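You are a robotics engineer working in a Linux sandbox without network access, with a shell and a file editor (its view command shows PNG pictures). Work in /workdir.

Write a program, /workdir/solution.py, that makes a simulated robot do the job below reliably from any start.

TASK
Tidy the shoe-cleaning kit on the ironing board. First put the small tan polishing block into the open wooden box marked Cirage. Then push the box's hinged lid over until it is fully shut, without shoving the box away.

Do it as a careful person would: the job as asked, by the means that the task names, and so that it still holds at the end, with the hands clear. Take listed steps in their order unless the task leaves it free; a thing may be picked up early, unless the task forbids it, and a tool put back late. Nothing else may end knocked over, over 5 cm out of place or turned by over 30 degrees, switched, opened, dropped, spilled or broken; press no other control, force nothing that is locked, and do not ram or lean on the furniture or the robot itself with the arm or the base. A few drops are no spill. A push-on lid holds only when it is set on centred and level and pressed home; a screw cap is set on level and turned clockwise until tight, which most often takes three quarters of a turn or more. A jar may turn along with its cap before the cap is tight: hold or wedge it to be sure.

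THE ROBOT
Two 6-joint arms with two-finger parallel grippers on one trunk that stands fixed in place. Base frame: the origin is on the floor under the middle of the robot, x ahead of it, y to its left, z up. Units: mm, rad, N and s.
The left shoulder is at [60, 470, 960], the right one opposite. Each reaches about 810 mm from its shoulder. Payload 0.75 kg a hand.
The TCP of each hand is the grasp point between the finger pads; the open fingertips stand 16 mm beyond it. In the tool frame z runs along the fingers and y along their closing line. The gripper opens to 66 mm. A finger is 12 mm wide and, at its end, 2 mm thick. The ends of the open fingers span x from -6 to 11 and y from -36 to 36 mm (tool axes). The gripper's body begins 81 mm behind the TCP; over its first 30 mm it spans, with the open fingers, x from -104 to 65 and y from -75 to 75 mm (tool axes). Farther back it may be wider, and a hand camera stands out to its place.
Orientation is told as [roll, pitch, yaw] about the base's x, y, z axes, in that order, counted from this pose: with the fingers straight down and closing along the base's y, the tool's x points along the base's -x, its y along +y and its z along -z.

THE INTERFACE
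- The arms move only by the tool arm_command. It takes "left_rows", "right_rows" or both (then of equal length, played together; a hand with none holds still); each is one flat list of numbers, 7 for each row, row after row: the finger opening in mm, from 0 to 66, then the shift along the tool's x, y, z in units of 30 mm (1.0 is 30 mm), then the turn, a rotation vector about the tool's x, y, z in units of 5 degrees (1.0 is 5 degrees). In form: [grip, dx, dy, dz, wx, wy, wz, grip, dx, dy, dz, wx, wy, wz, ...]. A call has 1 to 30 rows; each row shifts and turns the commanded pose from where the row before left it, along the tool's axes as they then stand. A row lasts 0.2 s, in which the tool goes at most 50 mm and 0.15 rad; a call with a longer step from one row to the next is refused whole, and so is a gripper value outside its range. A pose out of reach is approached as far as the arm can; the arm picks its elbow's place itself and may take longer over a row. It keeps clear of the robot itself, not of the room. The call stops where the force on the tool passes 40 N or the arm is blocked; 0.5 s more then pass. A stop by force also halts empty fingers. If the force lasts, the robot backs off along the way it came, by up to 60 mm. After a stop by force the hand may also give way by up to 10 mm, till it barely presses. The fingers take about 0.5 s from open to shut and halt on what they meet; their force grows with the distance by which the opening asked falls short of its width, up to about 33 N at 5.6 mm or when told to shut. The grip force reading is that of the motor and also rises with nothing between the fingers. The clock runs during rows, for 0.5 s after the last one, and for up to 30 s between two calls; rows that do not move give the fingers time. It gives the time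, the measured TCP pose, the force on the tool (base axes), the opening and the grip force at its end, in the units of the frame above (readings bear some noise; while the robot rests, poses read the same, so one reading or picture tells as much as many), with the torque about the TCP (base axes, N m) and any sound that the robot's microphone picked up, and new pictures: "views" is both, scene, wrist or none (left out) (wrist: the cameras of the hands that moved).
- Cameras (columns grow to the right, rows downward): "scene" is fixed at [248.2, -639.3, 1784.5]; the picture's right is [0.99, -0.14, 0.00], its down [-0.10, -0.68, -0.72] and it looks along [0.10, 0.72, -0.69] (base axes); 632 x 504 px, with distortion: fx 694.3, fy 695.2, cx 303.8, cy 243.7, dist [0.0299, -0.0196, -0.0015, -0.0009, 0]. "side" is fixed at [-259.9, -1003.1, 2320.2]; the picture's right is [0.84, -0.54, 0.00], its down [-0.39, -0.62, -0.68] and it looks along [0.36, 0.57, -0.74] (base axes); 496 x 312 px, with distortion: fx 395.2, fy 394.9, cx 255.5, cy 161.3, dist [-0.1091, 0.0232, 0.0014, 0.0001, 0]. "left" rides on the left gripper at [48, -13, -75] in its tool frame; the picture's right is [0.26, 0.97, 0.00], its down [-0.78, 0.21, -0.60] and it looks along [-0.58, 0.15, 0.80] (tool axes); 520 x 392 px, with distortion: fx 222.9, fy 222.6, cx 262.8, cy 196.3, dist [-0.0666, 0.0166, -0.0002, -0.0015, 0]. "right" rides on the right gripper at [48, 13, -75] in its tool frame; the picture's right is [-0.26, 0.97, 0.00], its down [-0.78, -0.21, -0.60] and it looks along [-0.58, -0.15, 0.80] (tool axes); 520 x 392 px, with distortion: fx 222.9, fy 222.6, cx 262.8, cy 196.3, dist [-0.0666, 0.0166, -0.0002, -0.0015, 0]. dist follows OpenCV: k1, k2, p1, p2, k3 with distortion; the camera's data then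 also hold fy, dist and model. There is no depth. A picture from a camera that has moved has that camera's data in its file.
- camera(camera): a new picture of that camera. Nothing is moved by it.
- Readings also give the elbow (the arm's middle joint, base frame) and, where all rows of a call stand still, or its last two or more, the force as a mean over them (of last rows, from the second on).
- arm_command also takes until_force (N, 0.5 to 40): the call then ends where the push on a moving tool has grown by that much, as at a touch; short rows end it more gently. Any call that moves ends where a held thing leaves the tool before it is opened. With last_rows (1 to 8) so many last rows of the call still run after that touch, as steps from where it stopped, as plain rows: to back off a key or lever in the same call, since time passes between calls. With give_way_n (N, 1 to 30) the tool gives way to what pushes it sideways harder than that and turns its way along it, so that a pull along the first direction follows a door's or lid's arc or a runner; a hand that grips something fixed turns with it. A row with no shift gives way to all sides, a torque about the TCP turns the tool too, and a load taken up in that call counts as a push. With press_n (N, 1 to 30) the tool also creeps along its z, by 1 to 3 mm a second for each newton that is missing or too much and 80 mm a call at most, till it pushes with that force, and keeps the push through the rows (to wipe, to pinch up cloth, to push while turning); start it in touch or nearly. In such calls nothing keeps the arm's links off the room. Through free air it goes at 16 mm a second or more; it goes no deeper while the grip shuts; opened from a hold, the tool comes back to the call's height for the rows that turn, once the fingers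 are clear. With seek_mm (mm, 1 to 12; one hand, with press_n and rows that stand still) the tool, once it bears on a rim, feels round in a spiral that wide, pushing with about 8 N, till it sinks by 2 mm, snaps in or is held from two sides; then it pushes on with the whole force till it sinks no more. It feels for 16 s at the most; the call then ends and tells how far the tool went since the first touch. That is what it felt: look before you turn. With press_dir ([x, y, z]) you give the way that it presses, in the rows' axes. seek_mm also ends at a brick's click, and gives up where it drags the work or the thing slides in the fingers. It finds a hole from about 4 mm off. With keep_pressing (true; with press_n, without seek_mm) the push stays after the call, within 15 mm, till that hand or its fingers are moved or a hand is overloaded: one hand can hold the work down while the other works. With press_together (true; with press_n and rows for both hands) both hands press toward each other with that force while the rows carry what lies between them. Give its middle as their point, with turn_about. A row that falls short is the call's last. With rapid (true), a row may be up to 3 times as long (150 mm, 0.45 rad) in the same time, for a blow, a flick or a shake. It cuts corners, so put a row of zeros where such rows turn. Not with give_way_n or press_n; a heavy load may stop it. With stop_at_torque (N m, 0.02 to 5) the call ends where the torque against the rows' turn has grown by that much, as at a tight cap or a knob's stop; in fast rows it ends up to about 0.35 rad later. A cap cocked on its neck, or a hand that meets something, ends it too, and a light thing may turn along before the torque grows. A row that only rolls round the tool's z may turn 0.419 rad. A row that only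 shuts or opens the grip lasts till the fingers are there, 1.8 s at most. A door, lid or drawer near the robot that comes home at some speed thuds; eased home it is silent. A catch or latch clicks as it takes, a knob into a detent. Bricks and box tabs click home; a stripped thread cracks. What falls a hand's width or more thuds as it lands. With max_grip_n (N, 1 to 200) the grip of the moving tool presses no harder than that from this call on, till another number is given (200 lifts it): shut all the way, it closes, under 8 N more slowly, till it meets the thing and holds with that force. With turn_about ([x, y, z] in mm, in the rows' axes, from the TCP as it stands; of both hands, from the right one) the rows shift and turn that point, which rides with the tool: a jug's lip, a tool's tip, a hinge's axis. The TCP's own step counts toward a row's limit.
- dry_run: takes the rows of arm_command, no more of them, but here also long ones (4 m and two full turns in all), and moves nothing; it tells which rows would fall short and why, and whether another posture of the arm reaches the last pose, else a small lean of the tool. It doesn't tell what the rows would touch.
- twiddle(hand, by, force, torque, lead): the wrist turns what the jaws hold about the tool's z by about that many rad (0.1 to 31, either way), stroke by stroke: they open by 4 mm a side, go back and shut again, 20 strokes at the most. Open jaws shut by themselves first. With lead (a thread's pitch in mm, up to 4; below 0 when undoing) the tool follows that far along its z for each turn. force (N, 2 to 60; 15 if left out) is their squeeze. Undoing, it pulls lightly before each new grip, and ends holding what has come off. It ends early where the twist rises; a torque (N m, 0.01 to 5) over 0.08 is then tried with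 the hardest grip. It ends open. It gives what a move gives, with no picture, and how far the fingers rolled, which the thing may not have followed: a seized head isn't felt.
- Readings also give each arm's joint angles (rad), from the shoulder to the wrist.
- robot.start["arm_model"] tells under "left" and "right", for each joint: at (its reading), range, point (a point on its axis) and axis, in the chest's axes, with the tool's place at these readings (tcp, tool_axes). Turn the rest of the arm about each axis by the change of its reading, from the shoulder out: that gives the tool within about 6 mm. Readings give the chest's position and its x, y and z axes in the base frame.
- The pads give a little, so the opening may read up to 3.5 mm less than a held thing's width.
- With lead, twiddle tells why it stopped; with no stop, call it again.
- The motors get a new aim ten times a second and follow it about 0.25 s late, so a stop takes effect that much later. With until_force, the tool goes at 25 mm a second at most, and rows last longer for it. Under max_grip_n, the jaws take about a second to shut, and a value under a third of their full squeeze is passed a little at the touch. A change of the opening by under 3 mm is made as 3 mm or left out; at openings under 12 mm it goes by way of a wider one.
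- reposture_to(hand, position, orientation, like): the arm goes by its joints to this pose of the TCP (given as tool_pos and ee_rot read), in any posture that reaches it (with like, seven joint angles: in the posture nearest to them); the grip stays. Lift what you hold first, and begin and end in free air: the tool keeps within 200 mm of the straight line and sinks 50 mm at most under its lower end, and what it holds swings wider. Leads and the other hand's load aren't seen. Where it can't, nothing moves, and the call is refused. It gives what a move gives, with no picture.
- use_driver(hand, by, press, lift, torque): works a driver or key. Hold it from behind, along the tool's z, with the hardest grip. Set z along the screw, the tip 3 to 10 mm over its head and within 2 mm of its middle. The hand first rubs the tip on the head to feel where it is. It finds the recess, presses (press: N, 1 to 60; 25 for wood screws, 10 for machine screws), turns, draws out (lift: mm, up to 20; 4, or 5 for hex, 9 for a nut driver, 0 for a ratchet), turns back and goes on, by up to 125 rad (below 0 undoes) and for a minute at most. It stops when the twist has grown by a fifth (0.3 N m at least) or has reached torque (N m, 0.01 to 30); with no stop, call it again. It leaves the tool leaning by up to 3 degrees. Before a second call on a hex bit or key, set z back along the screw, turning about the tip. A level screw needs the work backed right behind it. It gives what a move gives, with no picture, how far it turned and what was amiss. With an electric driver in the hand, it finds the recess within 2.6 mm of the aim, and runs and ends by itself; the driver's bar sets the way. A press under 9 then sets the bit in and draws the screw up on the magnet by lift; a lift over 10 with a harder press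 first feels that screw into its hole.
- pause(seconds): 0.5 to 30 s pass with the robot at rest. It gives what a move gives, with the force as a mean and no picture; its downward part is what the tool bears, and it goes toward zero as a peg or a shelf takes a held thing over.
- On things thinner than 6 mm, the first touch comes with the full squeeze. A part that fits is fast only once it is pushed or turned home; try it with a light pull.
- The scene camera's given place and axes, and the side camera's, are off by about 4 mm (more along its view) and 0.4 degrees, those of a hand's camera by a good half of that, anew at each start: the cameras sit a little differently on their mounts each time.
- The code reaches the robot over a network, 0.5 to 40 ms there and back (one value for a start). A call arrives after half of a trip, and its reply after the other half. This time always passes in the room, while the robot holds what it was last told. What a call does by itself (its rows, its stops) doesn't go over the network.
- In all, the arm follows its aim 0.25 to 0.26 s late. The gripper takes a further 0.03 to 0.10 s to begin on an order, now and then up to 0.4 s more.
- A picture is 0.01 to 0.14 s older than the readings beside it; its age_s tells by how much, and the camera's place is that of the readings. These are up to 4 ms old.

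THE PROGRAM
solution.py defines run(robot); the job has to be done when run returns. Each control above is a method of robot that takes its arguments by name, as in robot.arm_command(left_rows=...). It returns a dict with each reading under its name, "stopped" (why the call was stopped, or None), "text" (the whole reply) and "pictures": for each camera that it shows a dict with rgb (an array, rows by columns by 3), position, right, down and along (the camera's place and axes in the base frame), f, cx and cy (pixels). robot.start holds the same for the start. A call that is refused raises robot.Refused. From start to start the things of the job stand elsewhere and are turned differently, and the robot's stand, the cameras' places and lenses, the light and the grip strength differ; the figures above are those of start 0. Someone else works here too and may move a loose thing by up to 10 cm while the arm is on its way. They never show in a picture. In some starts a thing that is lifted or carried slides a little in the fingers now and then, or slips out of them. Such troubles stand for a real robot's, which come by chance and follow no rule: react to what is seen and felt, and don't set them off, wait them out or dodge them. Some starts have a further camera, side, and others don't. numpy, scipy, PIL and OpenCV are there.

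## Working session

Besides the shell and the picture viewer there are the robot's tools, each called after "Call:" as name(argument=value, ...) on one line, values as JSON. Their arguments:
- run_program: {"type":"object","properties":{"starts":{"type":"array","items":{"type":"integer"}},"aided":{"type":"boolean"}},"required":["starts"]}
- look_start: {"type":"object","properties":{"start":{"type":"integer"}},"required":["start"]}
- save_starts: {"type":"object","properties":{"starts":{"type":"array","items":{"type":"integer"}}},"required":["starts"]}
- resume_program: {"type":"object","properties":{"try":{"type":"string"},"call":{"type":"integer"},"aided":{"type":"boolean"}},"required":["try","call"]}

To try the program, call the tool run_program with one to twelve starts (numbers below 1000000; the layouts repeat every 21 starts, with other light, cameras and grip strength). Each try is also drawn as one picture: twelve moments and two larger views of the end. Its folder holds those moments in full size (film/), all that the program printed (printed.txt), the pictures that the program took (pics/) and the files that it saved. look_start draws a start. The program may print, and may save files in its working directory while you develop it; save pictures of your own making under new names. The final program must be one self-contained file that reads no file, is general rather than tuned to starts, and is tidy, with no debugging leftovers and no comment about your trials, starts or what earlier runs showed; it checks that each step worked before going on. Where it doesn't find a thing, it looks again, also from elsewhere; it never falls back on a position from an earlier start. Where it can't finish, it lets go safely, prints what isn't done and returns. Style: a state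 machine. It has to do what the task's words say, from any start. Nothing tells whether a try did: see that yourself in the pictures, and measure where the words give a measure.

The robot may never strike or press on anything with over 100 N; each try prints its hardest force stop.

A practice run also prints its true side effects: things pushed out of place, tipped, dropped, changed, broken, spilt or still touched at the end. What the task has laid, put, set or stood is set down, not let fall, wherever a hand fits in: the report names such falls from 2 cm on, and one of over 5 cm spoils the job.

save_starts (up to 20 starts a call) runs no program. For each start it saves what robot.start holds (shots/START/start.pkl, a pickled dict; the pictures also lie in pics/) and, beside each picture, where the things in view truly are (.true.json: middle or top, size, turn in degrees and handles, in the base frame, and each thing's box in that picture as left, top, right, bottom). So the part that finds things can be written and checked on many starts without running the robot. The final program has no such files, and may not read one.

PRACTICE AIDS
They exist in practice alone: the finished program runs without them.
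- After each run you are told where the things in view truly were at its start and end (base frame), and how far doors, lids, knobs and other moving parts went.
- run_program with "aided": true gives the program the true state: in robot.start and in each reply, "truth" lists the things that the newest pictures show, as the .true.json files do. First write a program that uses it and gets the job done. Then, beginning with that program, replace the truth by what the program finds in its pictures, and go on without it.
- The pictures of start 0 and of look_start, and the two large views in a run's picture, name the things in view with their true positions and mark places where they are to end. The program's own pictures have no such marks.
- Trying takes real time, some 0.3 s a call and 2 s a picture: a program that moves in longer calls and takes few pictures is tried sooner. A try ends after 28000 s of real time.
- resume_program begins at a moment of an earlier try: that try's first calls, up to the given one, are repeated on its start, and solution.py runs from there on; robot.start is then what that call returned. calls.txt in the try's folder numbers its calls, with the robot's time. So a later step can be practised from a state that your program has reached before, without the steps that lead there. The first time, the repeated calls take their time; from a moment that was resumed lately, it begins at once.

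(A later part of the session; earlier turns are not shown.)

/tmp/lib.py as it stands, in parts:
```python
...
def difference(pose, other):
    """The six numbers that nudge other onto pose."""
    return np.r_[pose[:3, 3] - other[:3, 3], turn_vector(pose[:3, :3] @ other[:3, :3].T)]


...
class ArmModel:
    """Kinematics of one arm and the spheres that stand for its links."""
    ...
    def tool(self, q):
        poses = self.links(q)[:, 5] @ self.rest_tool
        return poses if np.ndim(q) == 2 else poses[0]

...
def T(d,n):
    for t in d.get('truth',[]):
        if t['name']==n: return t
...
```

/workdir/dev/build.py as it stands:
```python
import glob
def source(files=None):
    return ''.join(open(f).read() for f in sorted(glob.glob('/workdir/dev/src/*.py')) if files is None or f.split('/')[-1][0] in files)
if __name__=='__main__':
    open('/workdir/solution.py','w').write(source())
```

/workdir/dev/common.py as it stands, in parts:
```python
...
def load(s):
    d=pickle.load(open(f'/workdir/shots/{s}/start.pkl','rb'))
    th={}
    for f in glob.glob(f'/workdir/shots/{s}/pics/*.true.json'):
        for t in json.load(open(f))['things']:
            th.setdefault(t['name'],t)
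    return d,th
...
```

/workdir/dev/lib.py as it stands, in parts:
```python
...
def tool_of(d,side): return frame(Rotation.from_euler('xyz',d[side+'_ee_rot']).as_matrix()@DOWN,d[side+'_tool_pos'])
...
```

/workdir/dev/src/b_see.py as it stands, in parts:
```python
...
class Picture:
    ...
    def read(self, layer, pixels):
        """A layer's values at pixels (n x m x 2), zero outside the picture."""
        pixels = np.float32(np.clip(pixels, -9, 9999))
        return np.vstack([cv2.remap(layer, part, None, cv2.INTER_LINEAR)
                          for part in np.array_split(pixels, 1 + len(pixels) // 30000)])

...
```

View /workdir/start0/pics/000_scene.png

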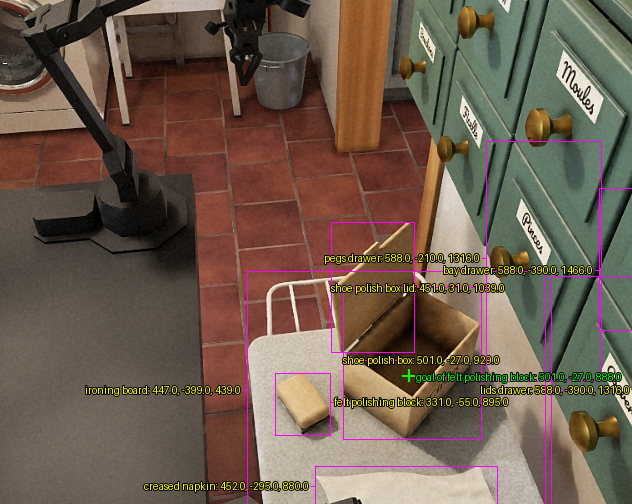

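```bash
cd /workdir; cat dev/truth.py dev/common.py dev/mont.py dev/t_find.py dev/t_lay.py dev/t_hand.py dev/e3.py; ls runs runs/005_start0 runs/005_start0/film; cat runs/005_start0/printed.txt | cut -c1-250 | head -30
```

```text
def T(d,n):
    for t in d.get('truth',[]):
        if t['name']==n: return t
def true_room(things):
    ys={'corks drawer':150,'string drawer':-30,'pegs drawer':-210,'lids drawer':-390,'radish drawer':-570,'nuts drawer':150,'soap drawer':-30,'moulds drawer':-210,'bay drawer':-390}
    for t in things:
        if t['name'] in ys:
            a=-np.array(t['axis']); yaw=np.round(np.arctan2(a[1],a[0])/(np.pi/4))*np.pi/4
            o=np.array(t['handles'][0])-turn([0,0,yaw])@[498-447,ys[t['name']]-96,0]
            return np.array([o[0],o[1],yaw])
def true_place(t): return np.array([t['centre'][0],t['centre'][1],rad(t['yaw'])])
import pickle, json, glob, os, numpy as np
def load(s):
    d=pickle.load(open(f'/workdir/shots/{s}/start.pkl','rb'))
    th={}
    for f in glob.glob(f'/workdir/shots/{s}/pics/*.true.json'):
        for t in json.load(open(f))['things']:
            th.setdefault(t['name'],t)
    return d,th
import cv2
def Rz(a):
    c,s=np.cos(a),np.sin(a); return np.array([[c,-s,0],[s,c,0],[0,0,1.]])
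def proj(p,P):
    R=np.array([p['right'],p['down'],p['along']]); Q=(np.asarray(P,float)-p['position'])@R.T
    x,y=Q[...,0]/Q[...,2],Q[...,1]/Q[...,2]
    k1,k2,p1,p2,k3=p['dist']; r2=x*x+y*y; g=1+k1*r2+k2*r2*r2+k3*r2**3
    xd=x*g+2*p1*x*y+p2*(r2+2*x*x); yd=y*g+p1*(r2+2*y*y)+2*p2*x*y
    return np.stack([p['f']*xd+p['cx'],p['fy']*yd+p['cy']],-1)
def ray(p,uv):
    K=np.array([[p['f'],0,p['cx']],[0,p['fy'],p['cy']],[0,0,1]])
    n=cv2.undistortPoints(np.array(uv,float).reshape(-1,1,2),K,np.array(p['dist'],float)).reshape(-1,2)
    R=np.array([p['right'],p['down'],p['along']])
    d=np.c_[n,np.ones(len(n))]@R
    return d/np.linalg.norm(d,axis=1)[:,None]
def cuboid(lo,hi):
    V=np.array([[x,y,z] for x in (lo[0],hi[0]) for y in (lo[1],hi[1]) for z in (lo[2],hi[2])],float)
    E=[(i,j) for i in range(8) for j in range(i+1,8) if bin(i^j).count('1')==1]
    return V,E
def draw(im,p,V,E,col,S=1,off=(0,0)):
    for i,j in E:
        P=V[i]+np.linspace(0,1,12)[:,None]*(V[j]-V[i])
        if ((P-p['position'])@p['along']).min()<20: continue
        uv=(proj(p,P)-off+0.5)*S-0.5
        cv2.polylines(im,[np.round(uv*16).astype(np.int32)],False,col,1,cv2.LINE_AA,4)
def room(th):
    ys={'corks drawer':150,'string drawer':-30,'pegs drawer':-210,'lids drawer':-390,'radish drawer':-570,'nuts drawer':150,'soap drawer':-30,'moulds drawer':-210,'bay drawer':-390}
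    for n,y in ys.items():
        if n in th:
            a=-np.array(th[n]['axis']); yaw=np.round(np.arctan2(a[1],a[0])/(np.pi/4))*np.pi/4
            R=Rz(yaw); h=np.array(th[n]['handles'][0]); t=h-R@[498,y,0]; t[2]=0
            return R,t,yaw
import pickle,numpy as np,cv2,sys
def montage(ims,cols,name='o.png'):
    h=max(i.shape[0] for i in ims); w=max(i.shape[1] for i in ims)
    rows=(len(ims)+cols-1)//cols; M=np.zeros((rows*h,cols*w,3),np.uint8)
    for k,i in enumerate(ims): M[k//cols*h:k//cols*h+i.shape[0],k%cols*w:k%cols*w+i.shape[1]]=i
    cv2.imwrite('/workdir/dev/'+name,M[...,::-1])
if __name__=='__main__':
    ims=[]
    for s in (0,3,9,10,14,19):
        L=pickle.load(open(f'/workdir/runs/005_start{s}/log.pkl','rb'))
        for i in (3,12): ims.append(list(L[i][3]['pictures'].values())[0]['rgb'])
    montage(ims,3)
exec(open('lib.py').read())
names=sys.argv[1].split(',')
for s in eval(sys.argv[2]):
    st,th=load(s); t=time.time(); pics=fixed_pics(st,st,names)
    R=find_room(pics+[hand_pic(st,st,c) for c in ('left','right')]); t1=time.time(); B=find_box(pics,R.values,LID_OPEN); t2=time.time(); fit(pics,lambda v:box_parts(v[:3],v[3]),B.values,(5,5,.05,.02)); bl=LAST
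    K=find_block(pics,R.values,room_parts(R.values)[1:]+box_parts(B.values[:3],B.values[3]),np.eye(3)); t3=time.time()
    def e(v,tr,p=2*np.pi): return np.r_[(v[:2]-tr[:2])@standing(true_room(list(th.values())))[:2,:2],np.degrees(wrap(v[2]-tr[2],p))]
    print(s,'room',e(R.values,true_room(list(th.values()))),'%.2f'%agreement(R),'box',e(B.values,true_place(th['shoe polish box'])),'%.0f %.2f'%(np.degrees(B.values[3]),agreement(B)),B.length.round(),bl,'blk',e(K.values,true_place(th['felt polishing block']),np.pi),'%.2f'%agreement(K),K.length.round(),'t %.1f %.1f %.1f'%(t1-t,t2-t1,t3-t2),flush=True)
exec(open('lib.py').read())
ims=[]
for s,c in eval(sys.argv[1]):
    st,th=load(s); pic=fixed_pics(st,st,[c])[0]
    room=true_room(list(th.values()))
    a=show(pic,st['pictures'][c],pic.pose,room_parts(room),col=(255,0,255))
    b=(np.dstack([pic.layers['tan'],pic.layers['green'],pic.layers['pale']*0.8])*255).astype(np.uint8)
    ims.append(cv2.resize(np.hstack([a,b]),(1000,400),interpolation=cv2.INTER_AREA))
montage(ims,2)
import pickle,sys,time
from build import source
exec(source('abd')); exec(open('truth.py').read())
from common import load
from mont import montage
np.set_printoptions(precision=2,suppress=True,linewidth=200)
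DOWN=np.diag([-1.,1,-1])
BOX=Body('tan',[BOX_BODY],6,BOX_WALLS+[BOX_FLOOR],BOX_BODY.edges()+BOX_INSIDE.edges())
LIDB=Body('tan',[LID,LID_TAB],6)
BLK=Body('tan',[Cuboid.between((-39,-24.5,-7),(39,24.5,13))],5)
def tool_of(d,side): return frame(Rotation.from_euler('xyz',d[side+'_ee_rot']).as_matrix()@DOWN,d[side+'_tool_pos'])
def cam_of(p): return frame(np.array([p['right'],p['down'],p['along']]).T,p['position'])
def show(pic,data,pose,parts,S=1,col=(0,255,0),others=()):
    lens=np.array([[data['f'],0,data['cx']],[0,data['fy'],data['cy']],[0,0,1]]); ideal=lens.copy(); ideal[:2,2]=pic.centre
    maps=cv2.initUndistortRectifyMap(lens,np.array(data['dist'],float),None,ideal,pic.size,cv2.CV_32FC1)
    im=cv2.remap(data['rgb'],*maps,cv2.INTER_LINEAR); im[...,2][pic.seen==0]=np.maximum(im[...,2][pic.seen==0],70)
    im=cv2.resize(im,None,fx=S,fy=S,interpolation=cv2.INTER_CUBIC)
    ix,nn,ly=contours(pic,pose,parts,list(others)); P=edge_points(parts)[ix]
    for (u,v),l in zip((pic.project(P,pose)+.5)*S-.5,ly):
        cv2.circle(im,(int(u*4),int(v*4)),4,(0,255,255) if l=='light' else col,-1,cv2.LINE_AA,2)
    return im
def views(s):
    st,th=load(s); L=pickle.load(open(f'/workdir/runs/005_start{s}/log.pkl','rb'))
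    side=list(L[0][3]['pictures'])[0]; m=ArmModel(st,side); room=standing(true_room(st_truth(th)))
    for tag,cp,cR,d in L:
        data=d['pictures'][side]; tool=tool_of(d,side)
        h=hand_spheres(66,m.camera[1])[:30]; sp=np.c_[apply(tool,h[:,:3]),h[:,3]+3]
        pic=Picture(data,cam_of(data),tool,[8,8,8,.06,.06,.06],sp)
        yield m,side,d,data,tool,pic
def st_truth(th): return list(th.values())
if __name__=='__main__':
  out=[]
  for s in (0,3,9,10,14,19):
    ims=[]
    for i,(m,side,d,data,tool,pic) in enumerate(views(s)):
        b=T(d,'shoe polish box'); k=T(d,'felt polishing block'); l=T(d,'shoe polish box lid')
        if not b: continue
        box=standing(true_place(b)); ang=rad(l['now']) if l else LID_OPEN
        parts=[(BOX,box),(LIDB,box@lid_frame(ang))]
        if k: parts.append((BLK,standing(true_place(k))@shifted(z=16)))
        t=time.time()
        f=fit([pic],lambda v:parts,np.zeros(0),np.zeros(0),blurs=(12,12,9,9,6,6,4,4,3,3,2,2,1.5,1.2,1.2))
        n=f.nudges[0]; q=np.array(d[side+'_joint angles'])[m.joints]
        print(s,i,n[:3],np.degrees(n[3:]),'tool',n[:3]@tool[:3,:3],np.degrees(n[3:]@tool[:3,:3]),f.support.round(),f.length.round(),round(time.time()-t,2))
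        out.append((s,i,side,q,tool,n,f.support[0],f.length[0],np.array(d[side+'_force'])))
        ims.append(show(pic,data,pic.nudged_pose(n),parts))
    montage(ims[:12],4,f'h{s}.png')
  pickle.dump(out,open('nudges.pkl','wb'))
def run(robot):
    st=robot.start
    room=standing(true_room(st['truth'])); box=standing(true_place(T(st,'shoe polish box'))); blk=standing(true_place(T(st,'felt polishing block')))@shifted(z=16)
    obs=[c.at(room) for c in FURNITURE+[BOARD,IRON_REST]]+[BOX_BODY.at(box),LID.at(box@lid_frame(LID_OPEN)),Cuboid(blk,BLOCK_HALF)]
    side=min(('left','right'),key=lambda s:abs(st[s+'_tool_pos'][1]-box[1,3]))
    m=ArmModel(st,side); a=Arm(robot,side)
    links,cen,r=m.body(66)
    def clear(q):
        L=m.links(q)[:,links]; P=(L[...,:3,:3]@cen[...,None])[...,0]+L[...,:3,3]
        return np.min([(distances(o,P)-r).min(1) for o in obs],0)
    rng=np.random.default_rng(1); N=20000
    pos=apply(box,rng.uniform([-230,-230,70],[230,230,290],(N,3)))
    R=turn(rng.normal(0,0.35,(N,3))*[1,1,0])@turn(rng.uniform(-np.pi,np.pi,(N,1))*[0,0,1])@DOWN
    poses=frame(R,pos); q,ok=m.solve(poses)
    loc=apply(inverse(poses),[box[:3,3]+[0,0,70]])[:,0]-m.camera
    v=unit(loc); ok&=(v@unit([-0.35,0,0.94])>0.93)&(q[:,4]<1.95)&(np.abs(q[:,3])<1.2)&(np.abs(q[:,5])<2.7)&(pos[:,0]>220)
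    q=q[ok]; q=q[clear(q)>35]; print(len(q))
    cur=np.array(st[side+'_joint angles'])[m.joints]; n=0
    for g in q:
        path=cur+np.linspace(0,1,25)[:,None]*(g-cur); c=clear(path)
        if c.min()<min(28,c[0]-1) or np.abs(g-cur).max()>2.5: continue
        k=int(np.abs(g-cur).max()/0.1)+2
        rows=[]
        for P in m.tool(cur+np.linspace(0,1,k)[1:,None]*(g-cur)): rows+=a.rows(P[:3,3],P[:3,:3])
        a.send(rows+[[66,0,0,0,0,0,0]],tag=f'v{n}',views='wrist'); cur=g; n+=1
        if n>=24: break
    save()
runs:
003_start23
004_start16
005_start0
005_start10
005_start14
005_start19
005_start3
005_start9

runs/005_start0:
calls.txt
film
film.png
log.pkl
pics
printed.txt
solution.py

runs/005_start0/film:
00_0s.png
01_8s.png
02_22s.png
03_28s.png
04_33s.png
05_39s.png
06_54s.png
07_59s.png
08_65s.png
09_70s.png
10_86s.png
11_88s.png
210
v0 t 4.9 cmd [ 401.  -258.5 1041.7] err [ 1.  -0.9  3.1] rot [-0.2 -0.6 -0.2] F [1.2, -0.6, 6.9] w 66.0 0.1 q [0.319, -0.157, 0.0, 1.95, 0.614, 0.939, -1.33] None
v1 t 7.6 cmd [ 433.7 -276.4 1097.4] err [-0.3 -1.8 -6.8] rot [-0.5  0.6  0.1] F [-8.0, -3.1, -10.1] w 66.0 0.1 q [0.342, -0.155, 0.0, 1.772, 0.339, 0.981, -0.41] None
v2 t 11.9 cmd [ 237.    -7.9 1115. ] err [-0.7 -2.4 -5.4] rot [-0.9 -0.1 -0.1] F [-4.2, -21.3, -13.0] w 66.0 0.0 q [1.311, 0.257, 0.0, 1.122, -0.269, 1.445, 1.377] None
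v3 t 14.0 cmd [ 286.5  -17.4 1119.7] err [ 1.  -0.3 -4.1] rot [-1. -0.  0.] F [-4.8, -25.3, -13.3] w 66.0 0.1 q [1.333, 0.435, 0.0, 0.899, -0.616, 1.658, 1.974] None
v4 t 18.0 cmd [ 260.   -73.2 1001.9] err [  1.9  -0.5 -13.7] rot [-2.2  0.1 -0.4] F [3.3, 19.1, 1.7] w 66.0 0.1 q [1.412, 0.246, 0.0, 1.676, -0.798, 1.267, 1.395] None
v5 t 21.9 cmd [ 399.  -151.4 1041.3] err [ -1.7  -0.9 -17.4] rot [-2.5  1.2 -0.2] F [-0.8, 2.0, -6.5] w 66.0 0.0 q [0.955, 0.127, 0.0, 1.646, -0.548, 1.073, -0.126] None
v6 t 24.2 cmd [ 295.7  -95.1 1152.2] err [ 0.3 -1.9 -4.6] rot [-0.8 -0.2 -0.2] F [-4.9, -17.6, -13.2] w 66.0 0.0 q [1.199, 0.171, 0.0, 1.129, -0.436, 1.642, -0.922] None
v7 t 27.9 cmd [ 460.3 -234.8 1020.7] err [  1.5   0.5 -11.2] rot [-0.8  1.5  0.5] F [17.5, 3.6, 1.1] w 66.0 0.0 q [0.239, 0.166, 0.0, 1.742, 0.874, 1.063, -2.402] None
v8 t 30.3 cmd [ 441.6 -134.2 1083.6] err [  1.4  -0.7 -20.8] rot [-2.2  1.9 -0. ] F [1.1, -0.9, -6.6] w 66.0 0.1 q [0.663, 0.122, 0.0, 1.534, 0.183, 0.883, -2.285] None
v9 t 33.0 cmd [ 346.5 -185.6 1099.3] err [ 3.5  3.6 -7.5] rot [-0.8  0.2  0.1] F [11.7, 11.0, 4.6] w 66.0 0.1 q [0.899, -0.213, 0.0, 1.833, -0.302, 0.934, -1.372] None
v10 t 39.3 cmd [ 393.9 -132.  1058.1] err [-1.6 -0.9 -1.9] rot [-0.7 -0.1  0.4] F [-14.1, -11.4, -9.2] w 66.0 0.1 q [0.742, 0.176, 0.0, 1.395, 0.126, 1.258, -0.031] None
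v11 t 42.6 cmd [ 434.1 -174.3 1099.3] err [  2.8   3.7 -13.3] rot [-1.2  1.   0.2] F [16.1, 11.7, 7.0] w 66.0 0.0 q [0.614, 0.089, 0.0, 1.461, 0.157, 1.098, 1.241] None
v12 t 47.0 cmd [ 324.6  -60.9 1094. ] err [-0.1 -1.2 -4.5] rot [-0.6  0.2 -0.3] F [-3.2, -16.1, -7.8] w 66.0 0.1 q [1.26, 0.194, 0.0, 1.405, -0.723, 1.281, 0.531] None
v13 t 54.6 cmd [ 335.  -114.9 1145.5] err [  2.3   4.2 -14. ] rot [-2.   0.6  0.3] F [5.1, 10.5, 3.5] w 66.0 0.1 q [0.977, 0.014, 0.0, 1.4, -0.157, 1.244, 2.072] None
v14 t 59.1 cmd [ 338.3  -97.3 1156.5] err [ 0.  -0.8 -3.4] rot [-0.4 -0.1 -0.2] F [-8.6, -18.2, -15.3] w 66.0 0.0 q [1.08, 0.202, 0.0, 1.065, -0.358, 1.578, 0.213] None
v15 t 62.1 cmd [ 334.8 -108.3 1050.7] err [  1.5   2.4 -13.4] rot [-1.8  0.5  0.1] F [8.8, 16.7, 5.4] w 66.0 0.1 q [1.028, 0.112, 0.0, 1.562, -0.272, 1.148, 1.297] None
v16 t 64.6 cmd [ 275.7   -3.3 1093.5] err [ 1.6 -1.3 -3.8] rot [-0.8 -0.2  0. ] F [-6.8, -25.8, -14.3] w 66.0 0.0 q [1.248, 0.445, 0.0, 0.883, -0.298, 1.62, 2.185] None
v17 t 69.9 cmd [ 374.6 -179.3 1128.3] err [ 1.7  3.9 -9.3] rot [-1.3  0.8 -0.2] F [9.6, 11.2, 7.0] w 66.0 0.1 q [0.846, -0.25, 0.0, 1.881, -0.339, 0.686, -0.017] None
v18 t 72.8 cmd [ 290.2  -64.6 1112.7] err [ 1.3 -0.6 -4. ] rot [-0.9 -0.6  0.1] F [-7.7, -19.4, -13.3] w 66.0 0.0 q [1.138, 0.288, 0.0, 1.045, -0.204, 1.649, 1.063] None
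v19 t 74.4 cmd [ 330.    -6.9 1017. ] err [ 1.2 -2.1 -5.6] rot [-1.1  0.1 -0.2] F [-8.8, -24.4, -6.6] w 66.0 0.0 q [1.203, 0.592, 0.0, 0.929, -0.449, 1.559, 1.412] None
v20 t 76.7 cmd [ 284.5  -53.8 1055.3] err [  1.2   2.1 -14.2] rot [-2.3 -0.  -0.3] F [5.5, 19.0, 2.1] w 66.0 0.0 q [1.349, 0.143, 0.0, 1.658, -0.817, 1.082, 1.689] None
v21 t 81.4 cmd [ 360.7 -121.6 1157.5] err [-0.9  0.9 -2.3] rot [-0.9 -0.4  0.1] F [-15.7, -22.4, -19.3] w 66.0 0.0 q [0.96, 0.393, 0.0, 0.714, -0.244, 1.922, -0.286] None
v22 t 86.4 cmd [ 273.5  -55.9 1068.4] err [  1.9   1.9 -13.8] rot [-1.9  0.3  0. ] F [7.7, 16.5, 6.2] w 66.0 0.1 q [1.161, 0.077, 0.0, 1.571, -0.185, 1.051, 1.806] None
v23 t 88.1 cmd [ 285.8  -90.4 1120.3] err [-1.6 -1.9 -3.3] rot [-0.4  0.   0.2] F [-5.7, -17.0, -11.3] w 66.0 0.1 q [1.183, 0.093, 0.0, 1.326, -0.332, 1.456, 2.105] None
```

```bash
cd /workdir/dev; cat > t_q.py <<'E'
FILES='abcd'
exec(open('lib.py').read())
np.set_printoptions(precision=2,suppress=True,linewidth=200)
for run,s in (('003_start23',23),('004_start16',16),('005_start0',0)):
    L=pickle.load(open(f'/workdir/runs/{run}/log.pkl','rb')); st,th=load(s)
    print(run,set(tuple(d['pictures']) for *_,d in L), list(st['pictures']))
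    E=[]
    for tag,cp,cR,d in L:
        for side in ('left','right'):
            m=ArmModel(st,side); q=np.array(d[side+'_joint angles'])[m.joints]
            E.append(difference(m.tool(q),tool_of(d,side))*[1,1,1,1000,1000,1000])
    print(np.abs(E).max(0))
print(T(L[3][3],'felt polishing block')); print(T(L[3][3],'shoe polish box lid')); print(T(L[3][3],'creased napkin')); print(L[3][3]['text'][:1500])
E
OMP_NUM_THREADS=1 python t_q.py; cat ../runs/004_start16/calls.txt | cut -c1-200 | tail -8
```

```text
003_start23 {(), ('scene', 'right')} ['scene', 'right', 'left', 'side']
[0.49 0.63 0.54 2.26 1.62 2.66]
004_start16 {('scene', 'left')} ['scene', 'right', 'left', 'side']
[0.53 0.8  0.79 1.87 2.57 2.45]
005_start0 {('right',)} ['scene', 'right', 'left', 'side']
[0.52 1.   0.87 2.25 1.71 2.56]
{'name': 'felt polishing block', 'centre': [331.0, -55.0, 895.0], 'size': [80.0, 50.0, 32.0], 'yaw': -67.0, 'tilt': 0, 'foot_top_z': [879.0, 911.0]}
{'name': 'shoe polish box lid', 'centre': [451.0, 31.0, 1039.0], 'handles': [[443.0, 41.0, 1104.0]], 'moves': 'turns', 'axis': [-0.76, -0.65, 0.0], 'pivot': [461.0, 19.0, 979.0], 'now': 100.3, 'shut_open': [0.0, 105.0]}
{'name': 'creased napkin', 'centre': [452.0, -295.0, 880.0], 'corners': [[565.0, -185.0, 881.0], [333.0, -168.0, 880.0], [322.0, -394.0, 883.0], [553.0, -408.0, 880.0]], 'top_z': 886.0, 'own_corners': [[333.0, -168.0, 880.0], [322.0, -394.0, 883.0], [553.0, -408.0, 880.0], [565.0, -185.0, 881.0]], 'lies_open': 1.0}
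t: 14.0
left_tool_pos: [300.2, 470.3, 1158.4]
left_ee_rot: [-0.002, 0.005, -0.002]
left_force: [-0.3, -0.6, -1.2]
left_torque: [0.06, -0.13, 0.04]
left_grip_width: 66.0
left_grip_force: 0.0
left_joint angles: [-0.002, -0.337, 0.0, 1.583, 0.002, 1.901, -0.005]
left_elbow: [17.1, 470.2, 1263.1]
right_tool_pos: [287.5, -17.7, 1115.6]
right_ee_rot: [0.431, -0.469, -0.848]
right_force: [-4.8, -25.3, -13.3]
right_torque: [0.31, -0.05, 0.28]
right_grip_width: 66.0
right_grip_force: 0.1
right_joint angles: [1.333, 0.435, 0.0, 0.899, -0.616, 1.658, 1.974]
right_elbow: [102.0, -295.0, 1206.9]
right joints allow a turn about the tool's z of: [1.047, -4.887]
chest position: [-0.0, -0.1, 959.9]
chest axes: [[1.0, 0.0, 0.0], [0.0, 1.0, 0.0], [0.0, 0.0, 1.0]]
13 15.4 s arm_command
14 16.5 s arm_command
15 17.7 s arm_command
16 18.8 s arm_command
17 19.7 s arm_command
18 20.7 s arm_command
19 21.4 s arm_command
20 22.3 s arm_command
```

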